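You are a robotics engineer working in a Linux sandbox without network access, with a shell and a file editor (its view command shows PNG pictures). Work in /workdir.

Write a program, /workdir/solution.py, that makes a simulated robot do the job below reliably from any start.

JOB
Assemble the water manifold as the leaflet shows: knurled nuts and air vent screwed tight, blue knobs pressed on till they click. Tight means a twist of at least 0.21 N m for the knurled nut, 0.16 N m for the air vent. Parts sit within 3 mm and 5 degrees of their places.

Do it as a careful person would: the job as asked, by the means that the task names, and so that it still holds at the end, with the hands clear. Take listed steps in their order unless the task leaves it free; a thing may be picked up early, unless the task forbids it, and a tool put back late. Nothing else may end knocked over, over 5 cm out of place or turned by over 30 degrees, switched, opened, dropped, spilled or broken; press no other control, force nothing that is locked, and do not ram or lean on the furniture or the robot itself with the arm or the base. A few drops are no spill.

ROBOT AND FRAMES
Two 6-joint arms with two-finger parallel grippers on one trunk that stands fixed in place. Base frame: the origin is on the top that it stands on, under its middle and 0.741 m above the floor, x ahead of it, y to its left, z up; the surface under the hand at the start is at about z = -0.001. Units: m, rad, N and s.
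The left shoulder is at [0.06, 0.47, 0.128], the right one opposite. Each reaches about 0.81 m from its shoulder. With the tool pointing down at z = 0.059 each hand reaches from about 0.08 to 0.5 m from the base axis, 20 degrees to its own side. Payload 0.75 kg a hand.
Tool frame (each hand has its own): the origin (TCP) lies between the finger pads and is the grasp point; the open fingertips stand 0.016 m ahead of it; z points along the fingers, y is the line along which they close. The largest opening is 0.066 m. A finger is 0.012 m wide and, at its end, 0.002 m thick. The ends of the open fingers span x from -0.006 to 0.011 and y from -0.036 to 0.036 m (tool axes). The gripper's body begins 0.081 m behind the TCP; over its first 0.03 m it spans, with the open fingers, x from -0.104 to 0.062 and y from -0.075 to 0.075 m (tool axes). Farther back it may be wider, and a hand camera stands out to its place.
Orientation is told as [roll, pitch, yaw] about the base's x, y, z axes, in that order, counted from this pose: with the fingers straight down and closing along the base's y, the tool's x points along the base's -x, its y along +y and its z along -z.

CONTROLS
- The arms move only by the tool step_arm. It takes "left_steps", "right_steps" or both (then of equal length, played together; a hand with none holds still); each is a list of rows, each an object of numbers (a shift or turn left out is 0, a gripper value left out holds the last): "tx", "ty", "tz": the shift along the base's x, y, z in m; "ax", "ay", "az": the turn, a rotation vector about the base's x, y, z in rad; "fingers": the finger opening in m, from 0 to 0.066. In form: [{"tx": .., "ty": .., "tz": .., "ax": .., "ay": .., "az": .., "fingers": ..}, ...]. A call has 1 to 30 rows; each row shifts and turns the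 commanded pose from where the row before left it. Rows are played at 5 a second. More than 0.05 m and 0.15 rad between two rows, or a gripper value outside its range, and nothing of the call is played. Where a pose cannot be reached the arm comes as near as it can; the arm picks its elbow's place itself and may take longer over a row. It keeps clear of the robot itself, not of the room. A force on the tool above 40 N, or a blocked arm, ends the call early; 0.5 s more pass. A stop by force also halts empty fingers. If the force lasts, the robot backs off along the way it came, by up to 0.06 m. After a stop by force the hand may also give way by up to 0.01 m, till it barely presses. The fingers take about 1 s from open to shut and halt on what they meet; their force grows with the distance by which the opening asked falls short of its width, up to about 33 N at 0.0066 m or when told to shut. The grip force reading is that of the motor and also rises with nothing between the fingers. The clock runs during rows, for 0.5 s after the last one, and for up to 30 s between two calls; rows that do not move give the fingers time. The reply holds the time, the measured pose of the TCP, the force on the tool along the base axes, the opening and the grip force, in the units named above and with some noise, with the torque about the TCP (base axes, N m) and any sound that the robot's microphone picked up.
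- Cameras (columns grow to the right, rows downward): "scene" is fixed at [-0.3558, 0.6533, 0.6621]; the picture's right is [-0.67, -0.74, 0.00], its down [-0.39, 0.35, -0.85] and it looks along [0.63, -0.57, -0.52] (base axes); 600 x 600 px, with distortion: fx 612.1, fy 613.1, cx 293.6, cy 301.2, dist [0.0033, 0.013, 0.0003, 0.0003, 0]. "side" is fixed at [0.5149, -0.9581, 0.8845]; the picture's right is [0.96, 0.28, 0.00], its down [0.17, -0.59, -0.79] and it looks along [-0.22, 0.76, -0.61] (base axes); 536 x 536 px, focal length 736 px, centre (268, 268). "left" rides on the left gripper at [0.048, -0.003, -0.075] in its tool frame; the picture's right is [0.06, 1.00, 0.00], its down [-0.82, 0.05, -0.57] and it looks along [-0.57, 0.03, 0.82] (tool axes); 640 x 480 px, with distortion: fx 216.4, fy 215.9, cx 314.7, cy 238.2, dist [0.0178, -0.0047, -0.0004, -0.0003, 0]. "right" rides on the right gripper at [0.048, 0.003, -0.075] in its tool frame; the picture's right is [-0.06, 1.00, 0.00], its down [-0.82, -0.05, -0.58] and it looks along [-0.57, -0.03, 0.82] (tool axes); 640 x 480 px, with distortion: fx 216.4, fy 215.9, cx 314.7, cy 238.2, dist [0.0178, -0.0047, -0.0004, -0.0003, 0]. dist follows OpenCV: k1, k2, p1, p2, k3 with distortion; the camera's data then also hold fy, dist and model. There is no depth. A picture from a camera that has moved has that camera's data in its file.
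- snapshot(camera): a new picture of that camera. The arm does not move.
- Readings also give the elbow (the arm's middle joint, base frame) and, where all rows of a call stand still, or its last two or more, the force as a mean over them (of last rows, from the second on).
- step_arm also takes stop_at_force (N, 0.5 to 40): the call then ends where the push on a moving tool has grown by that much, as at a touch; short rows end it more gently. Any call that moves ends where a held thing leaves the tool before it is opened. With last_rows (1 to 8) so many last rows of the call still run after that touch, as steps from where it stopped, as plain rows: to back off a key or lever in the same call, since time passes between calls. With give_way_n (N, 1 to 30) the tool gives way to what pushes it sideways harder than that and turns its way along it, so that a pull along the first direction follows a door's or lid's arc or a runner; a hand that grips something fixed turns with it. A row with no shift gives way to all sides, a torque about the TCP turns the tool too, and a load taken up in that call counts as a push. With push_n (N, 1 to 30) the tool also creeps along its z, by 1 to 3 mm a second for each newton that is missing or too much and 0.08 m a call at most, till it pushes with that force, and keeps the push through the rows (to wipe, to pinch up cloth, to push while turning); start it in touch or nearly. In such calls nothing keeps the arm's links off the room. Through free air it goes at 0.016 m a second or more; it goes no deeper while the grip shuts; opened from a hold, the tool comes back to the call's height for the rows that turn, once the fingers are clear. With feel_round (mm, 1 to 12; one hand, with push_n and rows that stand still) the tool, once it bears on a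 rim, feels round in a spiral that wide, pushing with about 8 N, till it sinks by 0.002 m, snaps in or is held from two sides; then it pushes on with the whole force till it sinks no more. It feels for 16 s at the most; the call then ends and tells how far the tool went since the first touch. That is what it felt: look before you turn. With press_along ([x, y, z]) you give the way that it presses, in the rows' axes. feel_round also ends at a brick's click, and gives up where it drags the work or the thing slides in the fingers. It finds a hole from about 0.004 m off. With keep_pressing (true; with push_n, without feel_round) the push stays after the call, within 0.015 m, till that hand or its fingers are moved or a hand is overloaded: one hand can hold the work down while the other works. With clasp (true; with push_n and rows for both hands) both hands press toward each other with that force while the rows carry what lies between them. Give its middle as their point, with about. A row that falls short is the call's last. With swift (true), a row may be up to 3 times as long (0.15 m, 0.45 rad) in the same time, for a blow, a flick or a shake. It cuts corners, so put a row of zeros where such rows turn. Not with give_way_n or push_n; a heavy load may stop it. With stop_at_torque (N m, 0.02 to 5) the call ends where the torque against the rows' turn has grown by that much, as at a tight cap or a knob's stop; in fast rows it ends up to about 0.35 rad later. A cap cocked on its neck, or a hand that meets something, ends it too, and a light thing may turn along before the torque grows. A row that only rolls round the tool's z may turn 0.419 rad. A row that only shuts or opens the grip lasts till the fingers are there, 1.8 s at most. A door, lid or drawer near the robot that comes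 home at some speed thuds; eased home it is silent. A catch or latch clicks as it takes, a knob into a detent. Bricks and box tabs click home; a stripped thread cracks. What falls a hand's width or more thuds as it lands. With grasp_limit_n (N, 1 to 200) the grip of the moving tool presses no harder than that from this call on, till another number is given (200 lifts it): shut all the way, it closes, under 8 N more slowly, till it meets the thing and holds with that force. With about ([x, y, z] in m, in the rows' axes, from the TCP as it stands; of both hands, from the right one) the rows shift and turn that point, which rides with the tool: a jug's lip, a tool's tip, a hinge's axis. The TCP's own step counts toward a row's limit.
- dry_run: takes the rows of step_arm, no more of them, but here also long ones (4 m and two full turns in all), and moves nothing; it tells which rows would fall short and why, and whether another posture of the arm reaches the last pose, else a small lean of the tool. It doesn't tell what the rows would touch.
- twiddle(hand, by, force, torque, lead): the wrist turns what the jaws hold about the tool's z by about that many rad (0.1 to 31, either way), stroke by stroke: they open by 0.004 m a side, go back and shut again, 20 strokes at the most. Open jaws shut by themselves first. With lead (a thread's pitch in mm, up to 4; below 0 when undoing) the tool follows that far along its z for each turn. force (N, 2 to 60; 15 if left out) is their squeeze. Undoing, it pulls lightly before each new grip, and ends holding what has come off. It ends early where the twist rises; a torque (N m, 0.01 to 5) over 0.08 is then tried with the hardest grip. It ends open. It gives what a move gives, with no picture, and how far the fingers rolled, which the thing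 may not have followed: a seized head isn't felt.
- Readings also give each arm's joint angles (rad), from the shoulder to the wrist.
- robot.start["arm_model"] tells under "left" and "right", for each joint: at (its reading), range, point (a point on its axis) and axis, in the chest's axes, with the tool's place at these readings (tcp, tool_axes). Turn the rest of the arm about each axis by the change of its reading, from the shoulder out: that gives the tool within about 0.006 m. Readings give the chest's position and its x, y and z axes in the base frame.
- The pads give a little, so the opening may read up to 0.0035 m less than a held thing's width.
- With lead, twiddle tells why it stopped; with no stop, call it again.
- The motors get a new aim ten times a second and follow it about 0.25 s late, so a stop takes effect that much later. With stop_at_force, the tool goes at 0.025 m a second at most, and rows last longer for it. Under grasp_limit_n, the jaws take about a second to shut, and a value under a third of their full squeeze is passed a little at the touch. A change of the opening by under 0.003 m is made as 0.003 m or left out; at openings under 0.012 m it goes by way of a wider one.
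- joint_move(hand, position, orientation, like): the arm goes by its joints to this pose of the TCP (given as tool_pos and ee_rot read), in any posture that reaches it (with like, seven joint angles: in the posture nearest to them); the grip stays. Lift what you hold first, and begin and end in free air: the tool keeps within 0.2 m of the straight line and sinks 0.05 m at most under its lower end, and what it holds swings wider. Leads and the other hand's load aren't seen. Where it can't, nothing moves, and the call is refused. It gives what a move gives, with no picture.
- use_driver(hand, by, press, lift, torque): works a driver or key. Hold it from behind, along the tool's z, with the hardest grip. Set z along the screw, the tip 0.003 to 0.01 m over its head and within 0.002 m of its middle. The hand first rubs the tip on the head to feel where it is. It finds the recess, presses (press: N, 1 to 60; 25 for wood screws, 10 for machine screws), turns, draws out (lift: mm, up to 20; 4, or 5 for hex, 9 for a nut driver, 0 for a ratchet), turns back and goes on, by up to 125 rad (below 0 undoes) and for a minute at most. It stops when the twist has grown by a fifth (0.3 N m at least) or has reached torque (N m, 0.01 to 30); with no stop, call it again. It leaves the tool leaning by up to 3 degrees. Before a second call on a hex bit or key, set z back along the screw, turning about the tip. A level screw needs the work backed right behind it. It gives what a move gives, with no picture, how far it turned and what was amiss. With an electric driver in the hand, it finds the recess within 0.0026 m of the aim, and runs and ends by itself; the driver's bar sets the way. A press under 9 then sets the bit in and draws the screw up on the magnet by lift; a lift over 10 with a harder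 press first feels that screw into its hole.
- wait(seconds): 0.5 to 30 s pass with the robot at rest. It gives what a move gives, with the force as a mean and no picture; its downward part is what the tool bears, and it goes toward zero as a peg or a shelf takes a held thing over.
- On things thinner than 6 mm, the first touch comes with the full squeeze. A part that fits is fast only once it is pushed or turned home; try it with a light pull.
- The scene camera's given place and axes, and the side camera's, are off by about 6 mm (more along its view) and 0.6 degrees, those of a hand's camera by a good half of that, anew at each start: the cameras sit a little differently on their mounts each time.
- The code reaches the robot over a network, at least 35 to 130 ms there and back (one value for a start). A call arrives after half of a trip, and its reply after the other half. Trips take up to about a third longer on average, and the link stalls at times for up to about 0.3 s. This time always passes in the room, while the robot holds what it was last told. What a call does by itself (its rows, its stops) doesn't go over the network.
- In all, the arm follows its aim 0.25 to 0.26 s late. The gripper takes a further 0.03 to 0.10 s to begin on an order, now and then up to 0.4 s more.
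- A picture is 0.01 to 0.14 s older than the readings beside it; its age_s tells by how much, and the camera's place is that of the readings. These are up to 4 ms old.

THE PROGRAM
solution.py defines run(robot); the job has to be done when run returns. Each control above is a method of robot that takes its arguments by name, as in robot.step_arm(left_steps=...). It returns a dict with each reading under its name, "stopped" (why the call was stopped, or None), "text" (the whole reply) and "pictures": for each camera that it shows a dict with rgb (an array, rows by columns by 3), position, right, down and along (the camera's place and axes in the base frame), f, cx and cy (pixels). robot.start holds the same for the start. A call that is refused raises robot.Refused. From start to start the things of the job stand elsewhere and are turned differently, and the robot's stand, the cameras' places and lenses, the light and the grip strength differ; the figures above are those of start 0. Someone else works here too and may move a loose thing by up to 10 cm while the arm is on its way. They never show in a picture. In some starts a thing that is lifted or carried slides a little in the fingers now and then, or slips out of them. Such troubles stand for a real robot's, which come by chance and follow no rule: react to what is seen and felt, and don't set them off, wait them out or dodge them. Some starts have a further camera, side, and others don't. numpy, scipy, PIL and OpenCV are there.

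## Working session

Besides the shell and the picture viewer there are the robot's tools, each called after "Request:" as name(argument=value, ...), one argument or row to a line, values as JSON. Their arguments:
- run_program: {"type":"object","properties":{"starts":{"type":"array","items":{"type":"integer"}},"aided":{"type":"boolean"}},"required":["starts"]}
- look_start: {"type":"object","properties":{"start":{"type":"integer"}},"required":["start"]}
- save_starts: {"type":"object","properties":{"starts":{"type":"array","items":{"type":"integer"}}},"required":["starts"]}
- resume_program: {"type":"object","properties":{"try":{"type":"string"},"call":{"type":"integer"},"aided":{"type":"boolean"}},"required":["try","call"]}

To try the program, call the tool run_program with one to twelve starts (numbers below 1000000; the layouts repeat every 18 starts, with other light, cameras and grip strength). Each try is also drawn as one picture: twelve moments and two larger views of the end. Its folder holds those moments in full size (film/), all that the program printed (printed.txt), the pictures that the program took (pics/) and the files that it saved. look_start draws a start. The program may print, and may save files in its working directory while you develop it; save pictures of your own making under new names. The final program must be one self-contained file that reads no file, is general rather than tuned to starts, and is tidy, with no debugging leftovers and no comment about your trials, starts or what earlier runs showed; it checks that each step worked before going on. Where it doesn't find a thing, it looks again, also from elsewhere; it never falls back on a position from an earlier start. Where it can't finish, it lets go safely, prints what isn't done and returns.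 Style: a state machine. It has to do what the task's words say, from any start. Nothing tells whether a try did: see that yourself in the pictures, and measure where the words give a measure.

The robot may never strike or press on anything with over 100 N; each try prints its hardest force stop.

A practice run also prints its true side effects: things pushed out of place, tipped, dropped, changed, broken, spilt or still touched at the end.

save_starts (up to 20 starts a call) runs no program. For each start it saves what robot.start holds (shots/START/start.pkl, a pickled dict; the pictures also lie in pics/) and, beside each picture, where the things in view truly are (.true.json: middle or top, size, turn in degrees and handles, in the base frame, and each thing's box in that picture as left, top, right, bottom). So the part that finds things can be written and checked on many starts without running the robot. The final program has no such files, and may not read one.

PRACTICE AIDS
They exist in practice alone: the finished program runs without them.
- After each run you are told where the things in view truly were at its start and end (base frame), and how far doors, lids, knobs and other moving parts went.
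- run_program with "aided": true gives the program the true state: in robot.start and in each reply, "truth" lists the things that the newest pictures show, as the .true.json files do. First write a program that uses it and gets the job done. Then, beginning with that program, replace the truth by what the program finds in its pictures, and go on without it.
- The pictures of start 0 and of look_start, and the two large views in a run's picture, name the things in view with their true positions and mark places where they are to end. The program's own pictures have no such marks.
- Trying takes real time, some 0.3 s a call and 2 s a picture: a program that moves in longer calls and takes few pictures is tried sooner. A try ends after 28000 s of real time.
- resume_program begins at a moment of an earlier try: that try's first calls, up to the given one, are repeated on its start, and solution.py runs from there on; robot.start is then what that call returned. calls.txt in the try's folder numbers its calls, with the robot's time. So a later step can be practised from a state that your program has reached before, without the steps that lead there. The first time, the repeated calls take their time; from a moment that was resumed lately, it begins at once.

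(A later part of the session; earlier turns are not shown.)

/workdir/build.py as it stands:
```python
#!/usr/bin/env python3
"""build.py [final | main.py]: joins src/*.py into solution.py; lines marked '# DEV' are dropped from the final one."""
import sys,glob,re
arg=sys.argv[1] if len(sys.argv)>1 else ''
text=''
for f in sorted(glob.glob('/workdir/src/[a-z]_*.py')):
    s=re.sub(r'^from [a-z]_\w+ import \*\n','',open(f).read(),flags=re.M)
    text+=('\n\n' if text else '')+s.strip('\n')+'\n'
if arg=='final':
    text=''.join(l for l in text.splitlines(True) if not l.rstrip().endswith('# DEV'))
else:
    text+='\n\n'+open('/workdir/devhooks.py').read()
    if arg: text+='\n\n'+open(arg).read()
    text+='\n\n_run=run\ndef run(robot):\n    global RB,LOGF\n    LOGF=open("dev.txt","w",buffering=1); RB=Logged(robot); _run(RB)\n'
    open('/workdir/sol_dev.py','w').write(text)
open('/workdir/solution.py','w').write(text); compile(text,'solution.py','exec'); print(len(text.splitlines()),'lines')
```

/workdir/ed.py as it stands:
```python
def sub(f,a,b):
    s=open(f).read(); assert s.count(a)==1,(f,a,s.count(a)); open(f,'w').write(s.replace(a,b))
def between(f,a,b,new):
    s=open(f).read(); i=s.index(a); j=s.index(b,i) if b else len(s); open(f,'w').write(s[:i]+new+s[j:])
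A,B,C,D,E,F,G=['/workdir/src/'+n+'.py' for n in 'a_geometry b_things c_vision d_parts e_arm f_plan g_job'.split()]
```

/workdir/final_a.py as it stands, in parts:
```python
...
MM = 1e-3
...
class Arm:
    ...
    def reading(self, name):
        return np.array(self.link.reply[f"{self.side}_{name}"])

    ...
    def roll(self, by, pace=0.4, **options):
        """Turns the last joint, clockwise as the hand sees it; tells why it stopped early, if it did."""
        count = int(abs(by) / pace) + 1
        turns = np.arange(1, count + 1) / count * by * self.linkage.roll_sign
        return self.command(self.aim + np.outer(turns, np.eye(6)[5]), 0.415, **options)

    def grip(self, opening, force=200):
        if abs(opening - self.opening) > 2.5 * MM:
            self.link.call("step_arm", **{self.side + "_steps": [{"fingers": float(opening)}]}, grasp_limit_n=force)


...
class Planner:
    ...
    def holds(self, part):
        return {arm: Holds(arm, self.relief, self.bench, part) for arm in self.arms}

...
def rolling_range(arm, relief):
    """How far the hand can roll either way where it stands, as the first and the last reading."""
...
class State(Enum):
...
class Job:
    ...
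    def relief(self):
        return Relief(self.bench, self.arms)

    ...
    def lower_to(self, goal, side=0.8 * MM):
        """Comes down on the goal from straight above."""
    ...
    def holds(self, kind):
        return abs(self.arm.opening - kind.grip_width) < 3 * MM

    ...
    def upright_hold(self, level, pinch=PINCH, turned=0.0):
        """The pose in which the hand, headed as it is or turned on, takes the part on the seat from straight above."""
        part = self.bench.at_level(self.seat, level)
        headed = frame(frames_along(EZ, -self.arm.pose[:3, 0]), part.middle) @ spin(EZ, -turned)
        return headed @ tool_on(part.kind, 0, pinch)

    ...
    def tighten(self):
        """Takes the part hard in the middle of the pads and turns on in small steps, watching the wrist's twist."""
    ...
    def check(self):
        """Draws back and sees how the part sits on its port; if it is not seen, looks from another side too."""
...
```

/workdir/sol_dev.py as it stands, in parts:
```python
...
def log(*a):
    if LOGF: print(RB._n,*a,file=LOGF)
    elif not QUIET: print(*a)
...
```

```bash
cd /workdir && python3 - <<'E'
from ed import *
between(G,'''    def tighten(self):''','''    def check(self):''','''    def tighten(self):
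        """Takes the part hard and turns on in small steps till the wrist's twist is ample or the fingers slip."""
        arm, kind = self.arm, self.seat.kind
        left_to_turn, twists, firmest = 0.45, [0], 0
        lacking = max(arm.rolled + left_to_turn - rolling_range(arm, self.relief())[1], 0)
        self.lower_to(self.upright_hold(kind.home_z, turned=-lacking), 1.2 * MM)
        arm.grip(0)
        while self.holds(kind) and left_to_turn > 0 and firmest < kind.torque + 0.06:
            step = 0.025 if twists[-1] < kind.torque - 0.03 else 0.013
            slipping = firmest >= kind.torque and max(twists[-3:]) < firmest - 0.03
            if slipping or arm.roll(step):
                break
            left_to_turn -= step
            twists.append(arm.reading("wrist_torque")[2])
            firmest = max(firmest, min(twists[-2:]))
        self.fastened |= firmest >= kind.torque
        print(f"{kind.name}: twisted with {firmest:.2f} N m")
        log("  tighten", *twists[1:], "w %.1f" % (arm.opening / MM))  # DEV
        arm.grip(kind.grip_width + 12 * MM)
        return State.CHECK

''')
E
python3 build.py final && diff final_a.py solution.py; awk 'length>120' solution.py | wc -l; grep -n "DEV\|truth\|open(" solution.py | head; python3 -c "import ast;ast.parse(open('/workdir/solution.py').read())"; python3 -m pyflakes solution.py 2>&1 | head; cp solution.py final_b.py
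```

```text
1882 lines
1802c1802
<         """Takes the part hard in the middle of the pads and turns on in small steps, watching the wrist's twist."""
---
>         """Takes the part hard and turns on in small steps till the wrist's twist is ample or the fingers slip."""
1804c1804
<         left_to_turn, twists = 0.45, [0]
---
>         left_to_turn, twists, firmest = 0.45, [0], 0
1808c1808
<         while self.holds(kind) and left_to_turn > 0 and min(twists[-2:]) < kind.torque + 0.06:
---
>         while self.holds(kind) and left_to_turn > 0 and firmest < kind.torque + 0.06:
1810c1810,1811
<             if arm.roll(step):
---
>             slipping = firmest >= kind.torque and max(twists[-3:]) < firmest - 0.03
>             if slipping or arm.roll(step):
1814,1815c1815,1817
<             self.fastened |= min(twists[-2:]) >= kind.torque
<         print(f"{kind.name}: twisted with {min(twists[-2:]):.2f} N m")
---
>             firmest = max(firmest, min(twists[-2:]))
>         self.fastened |= firmest >= kind.torque
>         print(f"{kind.name}: twisted with {firmest:.2f} N m")
0
python3.13: No module named pyflakes
```

```bash
cd /workdir && sed -n 1,560p solution.py
```

```text
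"""Assembles the water manifold in the leaflet's order: valve inserts, knurled nuts, air vent, knobs.

Everything is found with the hand cameras, by fitting the things' shapes to the pictures. The same fits
correct the arms' readings. The state machine that does the work is the class Job at the end.
"""
from copy import copy
from dataclasses import dataclass
from enum import Enum, auto
from functools import cached_property
from itertools import product

import cv2
import numpy as np
from scipy.spatial.transform import Rotation

MM = 1e-3
DEG = np.pi / 180
EX, EY, EZ = np.eye(3)


# ---------------------------------------------------------------- poses

def unit(v):
    v = np.asarray(v, float)
    return v / np.maximum(np.linalg.norm(v, axis=-1, keepdims=True), 1e-12)


def length(v):
    return float(np.linalg.norm(v))


def turn(rotvec):
    rotvec = np.asarray(rotvec, float)
    return Rotation.from_rotvec(rotvec.reshape(-1, 3)).as_matrix().reshape(rotvec.shape + (3,))


def spin(axis, by):
    """The pose, or the poses, turned about the axis by that much."""
    return frame(turn(np.multiply.outer(by, axis)))


def turn_of(matrix):
    return Rotation.from_matrix(matrix).as_rotvec()


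def swing(a, b):
    """The shortest rotation that takes direction a to direction b."""
    axis = np.cross(a, b)
    return turn(unit(axis) * np.arctan2(length(axis), np.dot(a, b)))


def angle(a, b):
    return float(np.arctan2(length(np.cross(a, b)), np.dot(a, b)))


def angle_about(axis, a, b):
    """The turn about the axis that takes direction a toward direction b."""
    return np.arctan2(np.cross(a, b) @ axis, (a * b).sum(-1) - (a @ axis) * (b @ axis))


def wrap(a):
    return (a + np.pi) % (2 * np.pi) - np.pi


def frame(rotation=np.eye(3), origin=(0, 0, 0)):
    """A pose, or an array of poses."""
    pose = np.zeros(np.broadcast_shapes(np.shape(rotation)[:-2], np.shape(origin)[:-1]) + (4, 4))
    pose[..., :3, :3], pose[..., :3, 3], pose[..., 3, 3] = rotation, origin, 1
    return pose


def frames_along(axes, hints):
    """Rotations whose z is the axis and whose x leans toward the hint."""
    y = unit(np.cross(axes, hints + np.array([1e-6, 2e-6, 0])))
    return np.stack([np.cross(y, axes), y, axes + 0 * y], -1)


def inverse(pose):
    return np.linalg.inv(pose)


def carry(pose, points):
    return np.asarray(points) @ pose[:3, :3].T + pose[:3, 3]


def shifted(pose, shift):
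    return frame(origin=shift) @ pose


def nudged(pose, step):
    """The pose shifted by step[:3] and turned about its own origin by step[3:]."""
    return frame(turn(step[3:]) @ pose[:3, :3], pose[:3, 3] + step[:3])


def gap(start, end):
    """The step that nudges one pose onto another."""
    return np.r_[end[:3, 3] - start[:3, 3], turn_of(end[:3, :3] @ start[:3, :3].T)]


# ---------------------------------------------------------------- shapes

class Shape:
    """Edges (lines, circles, outlines of cylinders) and the cylinders that can hide them."""

    def __init__(self):
        self.lines, self.circles, self.walls, self.solids = [], [], [], []

    def line(self, a, b, facing=(0, 0, 0), weight=1.0):
        self.lines.append((np.array(a, float), np.array(b, float), np.array(facing, float), weight))

    def circle(self, centre, axis, radius, weight=1.0):
        self.circles.append((np.array(centre, float), np.array(axis, float), radius, weight))

    def cylinder(self, a, b, radius, rims=(1.0, 1.0), wall=1.0):
        a, b = np.array(a, float), np.array(b, float)
        self.solids.append((a, b, radius))
        if wall:
            self.walls.append((a, b, radius, wall))
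        for end, weight in zip((a, b), rims):
            if weight:
                self.circle(end, unit(b - a), radius, weight)

    def solids_at(self, pose):
        return [(carry(pose, a), carry(pose, b), r) for a, b, r in self.solids]

    def joined(self, other, pose):
        """This shape together with a round one at that pose."""
        shape = copy(self)
        shape.circles = self.circles + [(carry(pose, c), pose[:3, :3] @ axis, r, w) for c, axis, r, w in other.circles]
        shape.walls = self.walls + [(carry(pose, a), carry(pose, b), r, w) for a, b, r, w in other.walls]
        shape.solids = self.solids + other.solids_at(pose)
        return shape

    def edges(self, eye, pitch, others=()):
        """Points, tangents and weights of the edges seen from the eye, about pitch rad apart."""
        segments = [(a, b, w) for a, b, facing, w in self.lines if np.dot(eye - a, facing) >= 0]
        for a, b, radius, w in self.walls:
            axis = unit(b - a)
            out = eye - a - axis * np.dot(eye - a, axis)
            if length(out) > 1.02 * radius:
                c = radius / length(out)
                for sign in (-1, 1):
                    offset = radius * (c * unit(out) + sign * np.sqrt(1 - c * c) * np.cross(axis, unit(out)))
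                    segments.append((a + offset, b + offset, w))
        points, tangents, weights = [], [], []
        for a, b, w in segments:
            n = max(1, round(angle(a - eye, b - eye) / pitch))
            points.append(a + np.outer((np.arange(n) + 0.5) / n, b - a))
            tangents.append(np.tile(unit(b - a), (n, 1)))
            weights.append(np.full(n, w))
        for centre, axis, radius, w in self.circles:
            n = int(np.clip(2 * np.pi * radius / length(centre - eye) / pitch, 8, 160))
            t = np.arange(n) * 2 * np.pi / n
            spokes = np.c_[np.cos(t), np.sin(t)] @ swing(EZ, axis)[:, :2].T
            points.append(centre + radius * spokes)
            tangents.append(np.cross(axis, spokes))
            weights.append(np.full(n, w))
        points, tangents, weights = map(np.concatenate, (points, tangents, weights))
        seen = ~hidden(points, eye, self.solids, -0.15 * MM) & ~hidden(points, eye, others, 1.5 * MM)
        return points[seen], tangents[seen], weights[seen]


def hull_of(solid, margin=0.0):
    """Points on both rims of a cylinder that is grown by the margin."""
    a, b, radius = solid
    axis, t = unit(b - a), np.arange(16) * np.pi / 8
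    rim = (radius + margin) * np.c_[np.cos(t), np.sin(t)] @ frames_along(axis, EX)[:, :2].T
    return np.vstack([a - margin * axis + rim, b + margin * axis + rim])


def hidden(points, eye, solids, margin):
    """Which points lie in or behind one of the cylinders, each grown by the margin."""
    if not len(solids):
        return np.zeros(len(points), bool)
    a, b, radius = (np.array(column) for column in zip(*solids))
    axis, height = unit(b - a), np.linalg.norm(b - a, axis=1)
    start, ray = eye - a, points - eye
    start_along, ray_along = (start * axis).sum(1), ray @ axis.T + 1e-12
    qa = np.maximum((ray * ray).sum(1)[:, None] - ray_along ** 2, 1e-14)
    qb = ray @ start.T - ray_along * start_along
    qc = (start * start).sum(1) - start_along ** 2 - (radius + margin) ** 2
    root = np.sqrt(np.maximum(qb * qb - qa * qc, 0))
    ends = (-margin - start_along) / ray_along, (height + margin - start_along) / ray_along
    enter = np.maximum(np.maximum((-qb - root) / qa, np.minimum(*ends)), 0)
    leave = np.minimum(np.minimum((-qb + root) / qa, np.maximum(*ends)), 1)
    return (enter < leave).any(1)


# ---------------------------------------------------------------- what the things look like
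# Board frame: origin in the middle of the board's top, x away from the robot, y to its left.

BOARD_HALF = np.array([150, 290]) * MM
TABLE_Z = -8 * MM
BAR_X, BAR_HALF, PORT_Z = -70 * MM, 152 * MM, 64 * MM
VALVE_PORTS = [np.array([BAR_X, y * MM, PORT_Z]) for y in (100, 40, -20, -80)]
VENT_PORT = np.array([BAR_X, -136 * MM, PORT_Z])
HOLDERS = np.array([(-99, 196, 0), (-41, 196, 0), (-99, 254, 0), (-41, 254, 0), (80, -240, 0)]) * MM


def mm(*values):
    return np.array(values, float) * MM


def board_shape():
    shape = Shape()
    corners = [mm(-150, -290, -1.4), mm(150, -290, -1.4), mm(150, 290, -1.4), mm(-150, 290, -1.4)]
    for a, b in zip(corners, corners[1:] + corners[:1]):
        for k in range(4):
            shape.line(a + (b - a) * k / 4, a + (b - a) * (k + 1) / 4)
    return shape


def bar_shape():
    """The bare manifold bar where it nominally stands."""
    shape = Shape()
    shape.cylinder(mm(-70, -152.2, 30), mm(-70, 122, 30), 18.15 * MM, rims=(1, 0))
    shape.cylinder(mm(-70, 122, 30), mm(-70, 138, 30), 22 * MM, rims=(0, 0), wall=0)
    shape.cylinder(mm(-70, 138, 30), mm(-70, 152.8, 30), 12.8 * MM, rims=(0, 1))
    for port in VALVE_PORTS + [VENT_PORT]:
        shape.cylinder(port - mm(0, 0, 14), port, 11 * MM, rims=(0, 1), wall=0)
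        shape.circle(port, EZ, 8.6 * MM)
    for port in VALVE_PORTS:
        y = port[1] / MM
        shape.cylinder(mm(-87, y, 26.8), mm(-109.6, y, 26.8), 9.7 * MM, rims=(0, 0.5), wall=0.5)
        label = [mm(-87.25, y - 13.2, 39.5), mm(-87.25, y + 13.2, 39.5),
                 mm(-82.3, y + 13.2, 44.8), mm(-82.3, y - 13.2, 44.8)]
        for a, b in zip(label, label[1:] + label[:1]):
            shape.line(a, b, facing=(-1, 0, 0.7))
    for y in (-108, 70):
        for side in (-1, 1):
            shape.line(mm(-116, y + side * 10.8, 3.6), mm(-85, y + side * 10.8, 3.6))
            shape.line(mm(-55, y + side * 10.8, 3.6), mm(-24, y + side * 10.8, 3.6))
            shape.line(mm(-70 + side * 49.8, y - 7, 3.6), mm(-70 + side * 49.8, y + 7, 3.6))
            shape.circle(mm(-70, y + side * 5.15, 30), EY, 19.35 * MM)
            shape.solids += [(mm(-70 + side * x, y, 0), mm(-70 + side * x, y, 3.4), 11 * MM) for x in (13, 26, 39)]
    return shape


def finger_shape(opening):
    """The straight edges of both fingers in the tool's frame."""
    edges = [((7.65, 0.1, 16.15), (-0.4, 0.15, 16.35)), ((-2.15, 0.35, 14.4), (-25.6, 6.9, -49.8)),
             ((8.5, 3.8, 14.45), (15.35, 19.45, -20.15)), ((9.6, 6.75, -41.35), (6.85, 4.8, -25.75)),
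             ((10.85, 7.0, -43.7), (19.15, 7.95, -52.5)), ((11.9, 8.35, -55.2), (-0.85, 8.15, -55.25))]
    shape = Shape()
    for side in (-1, 1):
        for ends in edges:
            shape.line(*[(mm(*end) + EY * opening / 2) * [1, side, 1] for end in ends])
    return shape


def finger_hulls(opening):
    """Corners of convex pieces that cover both fingers, in the tool's frame."""
    wedge = mm((8.7, 0, 16.3), (-1.4, 0, 16.4), (8.5, 2.5, 16), (-26, 7, -50), (-18, 7.5, -60), (15.5, 20, -21),
               (10, 7, -43), (-18, 30, -60))
    root = mm((10, 7, -43), (22, 7, -45), (27, 8, -53), (16, 9, -58), (-18, 8, -60), (-18, 9, -72),
              (17, 45, -30), (27, 45, -50), (-18, 45, -72))
    return [(hull + EY * opening / 2) * [1, side, 1] for hull in (wedge, root) for side in (-1, 1)]


def finger_solids(opening):
    """Crosswise rods that fill the fingers' ends, in the tool's frame."""
    rods = [(-1 - 0.37 * back, 8 + 0.17 * back, 2 + 0.29 * back, 16 - back, 0.2 + 0.19 * back)
            for back in (2, 4.5, 8, 12, 17, 23, 30)]
    return [(*((mm(x, y, z) + EY * opening / 2) * [1, side, 1] for x in (start + 1.5, end - 1.5)), radius * MM)
            for start, end, y, z, radius in rods for side in (-1, 1)]


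COLOURS = ["brass", "steel", "blue", "red", "white", "dark"]


@dataclass(eq=False)
class Kind:
    """A kind of round part. Its frame sits in its middle, with z along its axis."""

    name: str
    profile: list       # its outline from foot to top: radius and height in mm, and the colour up to there
    least_fit: float    # the share of its edges that a picture of it shows at the least
    stances: tuple      # the tilts at which it can rest on a flat top, in degrees
    grip_height: float  # where it is pinched, above its middle
    grip_width: float
    levels: np.ndarray  # its middle's height when clear of its seat, loosely on, and home
    torque: float       # the wrist's reading at which it is well tight; none for a push fit

    def __post_init__(self):
        corners = mm((0, 0), *[corner[:2] for corner in self.profile])
        self.radius, self.height = corners.max(0)
        self.tall = self.height > 2 * self.radius
        self.clear_z, self.loose_z, self.home_z = self.levels
        corners[:, 1] -= self.height / 2
        self.faces = [(*a, *b, corner[2]) for a, b, corner in zip(corners, corners[1:], self.profile)]
        self.shape, self.bands = Shape(), {}
        bends = np.diff(np.arctan2(*np.diff(corners, axis=0).T), append=-np.pi / 2)
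        for (r0, z0, r1, z1, colour), bend in zip(self.faces, bends):
            if colour == "white":
                self.shape.circle(z0 * EZ, EZ, r0)
            if abs(bend) > 35 * DEG:
                self.shape.circle(z1 * EZ, EZ, r1)
            if z1 > z0:
                self.shape.cylinder(z0 * EZ, z1 * EZ, min(r0, r1), rims=(0, 0), wall=float(r0 == r1))
            if z1 - z0 > 5 * MM:
                self.bands.setdefault(colour, []).append((z0 + z1) / 2)

    @cached_property
    def skin(self):
        """Points of the surface with their normals, areas in square mm, and colours."""
        rings = []
        for r0, z0, r1, z1, colour in self.faces:
            width = np.hypot(r1 - r0, z1 - z0)
            count = round(width / MM + 0.5)
            rings += [(r0 + t * (r1 - r0), z0 + t * (z1 - z0), (z1 - z0) / width, (r0 - r1) / width, width / count,
                       COLOURS.index(colour)) for t in (np.arange(count) + 0.5) / count]
        radius, z, out, up, width, colour = np.repeat(rings, 48, axis=0).T
        t = np.arange(len(z)) * 2 * np.pi / 48
        return (np.c_[radius * np.cos(t), radius * np.sin(t), z], np.c_[out * np.cos(t), out * np.sin(t), up],
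                radius * width * 2 * np.pi / 48 / MM ** 2, colour.astype(int))

    @cached_property
    def looks(self):
        """For views 5 degrees apart: even samples of what shows, their colours, and its area in square mm."""
        points, normals, areas, colours = self.skin
        picks, totals = [], []
        for eye in turn(np.outer(np.arange(0, 181, 5) * DEG, EY)) @ EZ:
            showing = np.cumsum(areas * np.maximum(normals @ eye, 0) * ~hidden(points, eye, self.shape.solids, -1e-4))
            picks.append(np.searchsorted(showing, (np.arange(200) + 0.5) / 200 * showing[-1]))
            totals.append(showing[-1])
        return points[np.array(picks)], colours[np.array(picks)], np.array(totals)

    def rest(self, middles, axes):
        """The middles, raised or lowered till the part touches the board or the table."""
        points = middles[:, None] + self.skin[0][::11] @ frames_along(axes, -EZ).transpose(0, 2, 1)
        return middles + np.outer((ground(points) - points[..., 2]).max(1), EZ)


def beyond_board(points):
    """How far outside the board's edge the points lie, negative on the board."""
    return np.maximum(abs(points[..., 0]) - BOARD_HALF[0], abs(points[..., 1]) - BOARD_HALF[1])


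def ground(points):
    return np.where(beyond_board(points) > 0, TABLE_Z, 0)


BOARD, BAR = board_shape(), bar_shape()
INSERT = Kind("valve insert",
              [(5.3, 0, "brass"), (6.8, 1.5, "brass"), (6.8, 14, "brass"), (10.9, 14, "steel"), (10.9, 16, "steel"),
               (6.2, 16, "steel"), (6.2, 31, "steel"), (5.3, 32, "steel"), (3.9, 32, "steel"), (3.9, 44.5, "brass"),
               (2.9, 46, "brass"), (0, 46, "brass")],
              least_fit=0.33, stances=(0, 104), grip_height=1.5 * MM, grip_width=11.5 * MM,
              levels=mm(87, 80.7, 73.3), torque=0)
NUT = Kind("knurled nut",
           [(11.3, 0, "dark"), (15.7, 0, "brass"), (15.7, 16, "brass"), (7.2, 16, "brass"), (0, 16, "dark")],
           least_fit=0.45, stances=(0, 90, 180), grip_height=1.5 * MM, grip_width=30.7 * MM,
           levels=mm(104, 68.3, 64), torque=0.32)
VENT = Kind("air vent",
            [(5.6, 0, "brass"), (7, 1.5, "brass"), (7, 12, "brass"), (13.1, 12, "steel"), (15, 15, "steel"),
             (15, 41, "steel"), (13.1, 44, "steel"), (5.4, 44, "steel"), (5.4, 51.8, "red"), (4.5, 53, "red"),
             (0, 53, "red")],
            least_fit=0.29, stances=(0, 90), grip_height=0.5 * MM, grip_width=29 * MM,
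            levels=mm(90.5, 82.7, 78), torque=0.27)
KNOB = Kind("valve knob",
            [(18.3, 0, "blue"), (18.3, 15.6, "blue"), (15.3, 19, "blue"), (9, 19, "blue"), (0, 19, "white")],
            least_fit=0.45, stances=(0, 90, 180), grip_height=0, grip_width=35.8 * MM,
            levels=mm(105.5, 100, 93.8), torque=0)
KINDS = [INSERT, NUT, VENT, KNOB]


# ---------------------------------------------------------------- pictures

class Picture:
    """One picture with its lens; points are given in the camera's own frame."""

    def __init__(self, data):
        self.rgb = np.asarray(data["rgb"], np.float32) / 255
        self.height, self.width = self.rgb.shape[:2]
        self.focal = np.array([data["f"], data.get("fy", data["f"])], float)
        self.centre = np.array([data["cx"], data["cy"]], float) - 0.4
        self.dist = np.array(data.get("dist", np.zeros(5)), float)
        axes = Rotation.from_matrix(np.c_[data["right"], data["down"], data["along"]]).as_matrix()
        self.told = frame(axes, data["position"])
        self.free = np.ones(self.rgb.shape[:2], np.float32)
        self.smooth = cv2.GaussianBlur(self.rgb, (0, 0), 0.7)
        self.contrast = self.smooth @ np.float32([[0.3, 0.6, 0.1], [0.5, -0.5, 0], [0.45, 0.45, -0.9]]).T

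    def project(self, points):
        depth = np.maximum(points[..., 2], 1e-3)
        x, y = points[..., 0] / depth, points[..., 1] / depth
        k1, k2, p1, p2 = self.dist[:4]
        rr = np.minimum(x * x + y * y, 4.5)
        gain = 1 + k1 * rr + k2 * rr * rr + np.clip(2 * p1 * y + 2 * p2 * x, -0.02, 0.02)
        return np.stack([x * gain + p2 * rr, y * gain + p1 * rr], -1) * self.focal + self.centre

    def rays(self, pixels):
        pixels = np.asarray(pixels, float)
        rays = np.concatenate([(pixels - self.centre) / self.focal, np.ones(pixels.shape[:-1] + (1,))], -1)
        for _ in range(4):
            rays[..., :2] += (pixels - self.project(rays)) / self.focal
        return rays

    def outside(self, hulls, margin):
        """A map that is 0 where these convex bodies show, or within that many pixels, and 1 elsewhere."""
        covered = np.zeros(self.free.shape, np.uint8)
        for hull in hulls:
            if hull[:, 2].min() > 0:
                cv2.fillConvexPoly(covered, cv2.convexHull(np.round(self.project(hull)).astype(np.int32)), 1)
        return np.float32(1) - cv2.dilate(covered, np.ones((2 * margin + 1,) * 2))

    @staticmethod
    def sample(image, pixels):
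        """The image's values at the pixels, zero outside of it."""
        flat = np.clip(pixels, -9, 9999).astype(np.float32).reshape(-1, 2)
        padded = np.zeros(((len(flat) // 512 + 1) * 512, 2), np.float32)
        padded[:len(flat)] = flat
        values = cv2.remap(image, padded.reshape(-1, 512, 2), None, cv2.INTER_LINEAR)
        return values.reshape((-1,) + image.shape[2:])[:len(flat)].reshape(pixels.shape[:-1] + image.shape[2:])

    @cached_property
    def colours(self):
        """Maps from 0 to 1 of how brassy, blue, red, colourless, light and grey each pixel is."""
        rgb = cv2.GaussianBlur(self.rgb, (0, 0), 1.0)
        few = rgb[::4, ::4].reshape(-1, 3)
        middling = np.vstack([few[(few.min(1) > 0.15) & (few.max(1) < 0.97)], np.ones(3, np.float32)])
        rgb = rgb / np.median(middling / middling[:, 1:2], axis=0) / np.float32(np.percentile(few[:, 1], 95))
        r, g, b = cv2.split(rgb)
        top, low = rgb.max(2) + 0.06, rgb.min(2)
        plain = 1 - ramp(1 - (low + 0.06) / top, 0.25, 0.4)
        yellowish = ramp((g - b) / np.maximum(r - b, 0.01), 0.3, 0.42)
        return {"brass": ramp((np.minimum(r, 1.5 * g) - b) / top, 0.15, 0.35) * yellowish,
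                "blue": ramp((b - r) / top, 0.25, 0.4) * ramp((b - g) / top, 0.06, 0.16),
                "red": ramp((r - g) / top, 0.2, 0.35) * (1 - yellowish),
                "plain": plain, "light": plain * ramp(g, 0.62, 0.8),
                "grey": plain * ramp(g, 0.12, 0.22) * (1 - ramp(g, 0.62, 0.8))}

    def steps_across(self, pixels, normals, reach, keep=3):
        """Offsets and strengths of the strongest colour steps along each normal."""
        offsets = np.arange(-reach - 1.5, reach + 1.6, 0.5)
        line = pixels[:, None] + offsets[:, None] * normals[:, None]
        along = (normals[:, ::-1] * [1, -1])[:, None]
        profile = sum(self.sample(self.contrast, line + k * along) for k in (-1, 0, 1)) / 3
        slope = np.linalg.norm(profile[:, 2:] - profile[:, :-2], axis=2)
        before, here, after = slope[:, :-2], slope[:, 1:-1], slope[:, 2:]
        usable = self.sample(self.free, line[:, 2:-2]) > 0.99
        peaks = np.where((here > before) & (here >= after) & usable, here, 0)
        place = offsets[2:-2] + 0.25 * np.clip((after - before) / np.maximum(2 * here - before - after, 1e-9), -1, 1)
        best = np.argsort(-peaks, axis=1)[:, :keep]
        return np.take_along_axis(place, best, 1), np.take_along_axis(peaks, best, 1)


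def ramp(x, low, high):
    return np.clip((x - low) / (high - low), 0, 1)


class Match:
    """The edges of a shape at a pose in the camera's frame, with the picture's steps near them."""

    def __init__(self, picture, shape, pose, reach, others=(), spacing=3.0):
        back = inverse(pose)
        others = [(carry(back, a), carry(back, b), r) for a, b, r in others]
        local, tangents, weights = shape.edges(back[:3, 3], spacing / picture.focal[0], others)
        points = carry(pose, local)
        pixels = picture.project(points)
        usable = (picture.sample(picture.free, pixels) > 0.99) & (points[:, 2] > 0.01)
        usable &= (pixels > 3).all(1) & (pixels < [picture.width - 4, picture.height - 4]).all(1)
        self.local, self.points = local[usable], points[usable]
        self.pixels, self.weights = pixels[usable], weights[usable]
        slopes = np.stack([picture.project(self.points + 1e-6 * e) - self.pixels for e in np.eye(3)], -1) * 1e6
        way = unit(np.einsum("nij,nj->ni", slopes, tangents[usable] @ pose[:3, :3].T))
        self.normals = way[:, ::-1] * [1, -1]
        self.pull = np.einsum("ni,nij->nj", self.normals, slopes)
        self.offsets, strength = picture.steps_across(self.pixels, self.normals, reach)
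        self.belief = ramp(strength, 0.012, 0.07)

    def rates(self, pivot):
        """Pixels that each edge moves for a shift, and for a turn about the pivot."""
        return np.c_[self.pull, np.cross(self.points - pivot, self.pull)]

    def nearest(self, moved, blur):
        """The likeliest step for each edge after it moved, and how well it agrees."""
        fit = self.belief * np.exp(-0.5 * ((self.offsets - moved[:, None]) / blur) ** 2)
        rows, best = np.arange(len(fit)), fit.argmax(1)
        return self.offsets[rows, best], fit[rows, best]


class Fit:
    """Fits a shape's pose in the camera's frame to a picture's edges.

    The guess is believed with the given information matrix, which counts shifts and turns about the
    pivot in the camera's axes.
    """

    def __init__(self, picture, shape, guess, information, pivot, others=(), start=None,
                 reaches=(8, 4, 2), spacing=3.0):
        base = frame(origin=pivot)
        relative = inverse(base) @ guess
        step = np.zeros(6) if start is None else gap(base, start @ inverse(relative))
        self.score, self.count, self.evidence = 0.0, 0, np.zeros((6, 6))
        for reach in reaches:
            self.match = match = Match(picture, shape, nudged(base, step) @ relative, reach, others, spacing)
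            if len(match.pixels) < 8:
                self.score = 0.0
                break
            rates, change = match.rates(pivot + step[:3]), np.zeros(6)
            for blur in np.geomspace(0.6 * reach, max(0.2 * reach, 0.55), 6):
                offsets, agree = match.nearest(rates @ change, blur)
                weighted = rates.T * (agree * match.weights / max(blur, 1.0) ** 2)
                self.evidence = weighted @ rates
                change = np.linalg.solve(self.evidence + information, weighted @ offsets - information @ step)
            step = step + change
            agree = match.nearest(rates @ change, 0.8)[1] * match.weights
            self.score, self.count = agree.sum() / match.weights.sum(), agree.sum()
        self.step, self.pose, self.surprise = step, nudged(base, step) @ relative, step @ information @ step


def bench_cues(colours, eye):
    """Points of the board's frame, each set with a map of how well a pixel suits it."""
    bar = [mm(-70 + x, y, 33) for y in range(-148, 150, 8) for x in (-8, 8)]
    bar += [port - mm(30, 0, 36) for port in VALVE_PORTS] * 4
    flat = mm(*[(x, y, 0) for x in np.linspace(-170, 170, 26) for y in np.linspace(-310, 310, 47)])
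    flat = flat[~hidden(flat, eye, BAR.solids, 2 * MM)]
    beyond = (abs(flat[:, :2]) - BOARD_HALF).max(1)
    telling = (beyond > -25 * MM) | hidden(flat, eye, BAR.solids, 20 * MM)
    return [(np.array(bar), 6 * cv2.morphologyEx(colours["brass"], cv2.MORPH_CLOSE, np.ones((9, 9))) - 3.6),
            (flat[(beyond < 0) & telling], colours["grey"] - colours["light"] - colours["brass"] - 0.5),
            (flat[beyond > 0], colours["light"] - colours["grey"] - 0.5)]


def search_bench(picture, guess, spread, pivot, random):
    """The board's rough pose in the camera's frame, by colours, from a guess with that covariance."""
    cues = bench_cues(picture.colours, inverse(guess)[:3, 3])
    middle, scatter, information = np.zeros(6), spread, np.linalg.inv(spread)
    for blur in (8, 6, 5, 4, 3, 2, 2):
        steps = random.multivariate_normal(middle, scatter, 400)
        score = -0.5 * (steps @ information * steps).sum(1)
        for points, suits in cues:
            moved = (carry(guess, points) - pivot) @ turn(steps[:, 3:]).transpose(0, 2, 1) + pivot + steps[:, None, :3]
            score += picture.sample(cv2.GaussianBlur(suits * picture.free, (0, 0), blur), picture.project(moved)).sum(1)
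        best = steps[np.argsort(-score)[:40]]
        scatter, middle = (best - middle).T @ (best - middle) / len(best), best.mean(0)
    return nudged(frame(origin=pivot), middle) @ frame(origin=-pivot) @ guess


def board_guesses(picture, camera):
    """Rough poses of the board in the base frame, from the largest patch of brass before the robot."""
    grid = np.stack(np.meshgrid(np.arange(0.03, 0.5, 0.004), np.arange(-0.36, 0.36, 0.004), 0.04), -1)[:, :, 0]
    brass = picture.sample(picture.colours["brass"] * picture.free, picture.project(carry(inverse(camera), grid)))
    count, labels = cv2.connectedComponents(cv2.morphologyEx(np.uint8(brass > 0.5), cv2.MORPH_CLOSE, np.ones((6, 2))))
    if count < 2:
        return []
    patch = grid[labels == 1 + np.bincount(labels.ravel())[1:].argmax()]
    along = np.linalg.svd(patch - patch.mean(0), full_matrices=False)[2][0]
    turned = spin(EZ, angle_about(EZ, EY, along * np.sign(along[1])))
    x, y, _ = carry(inverse(turned), patch).T
    return [turned @ frame(origin=[np.median(x) - BAR_X, middle, 0])
            for middle in ((y.min() + y.max()) / 2, y.min() + BAR_HALF, y.max() - BAR_HALF)]


def spread_of(shift, tilt):
    """Covariance of a pose with these standard deviations (one value or three each)."""
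    return np.diag(np.r_[np.broadcast_to(shift, 3), np.broadcast_to(tilt, 3)] ** 2)
```

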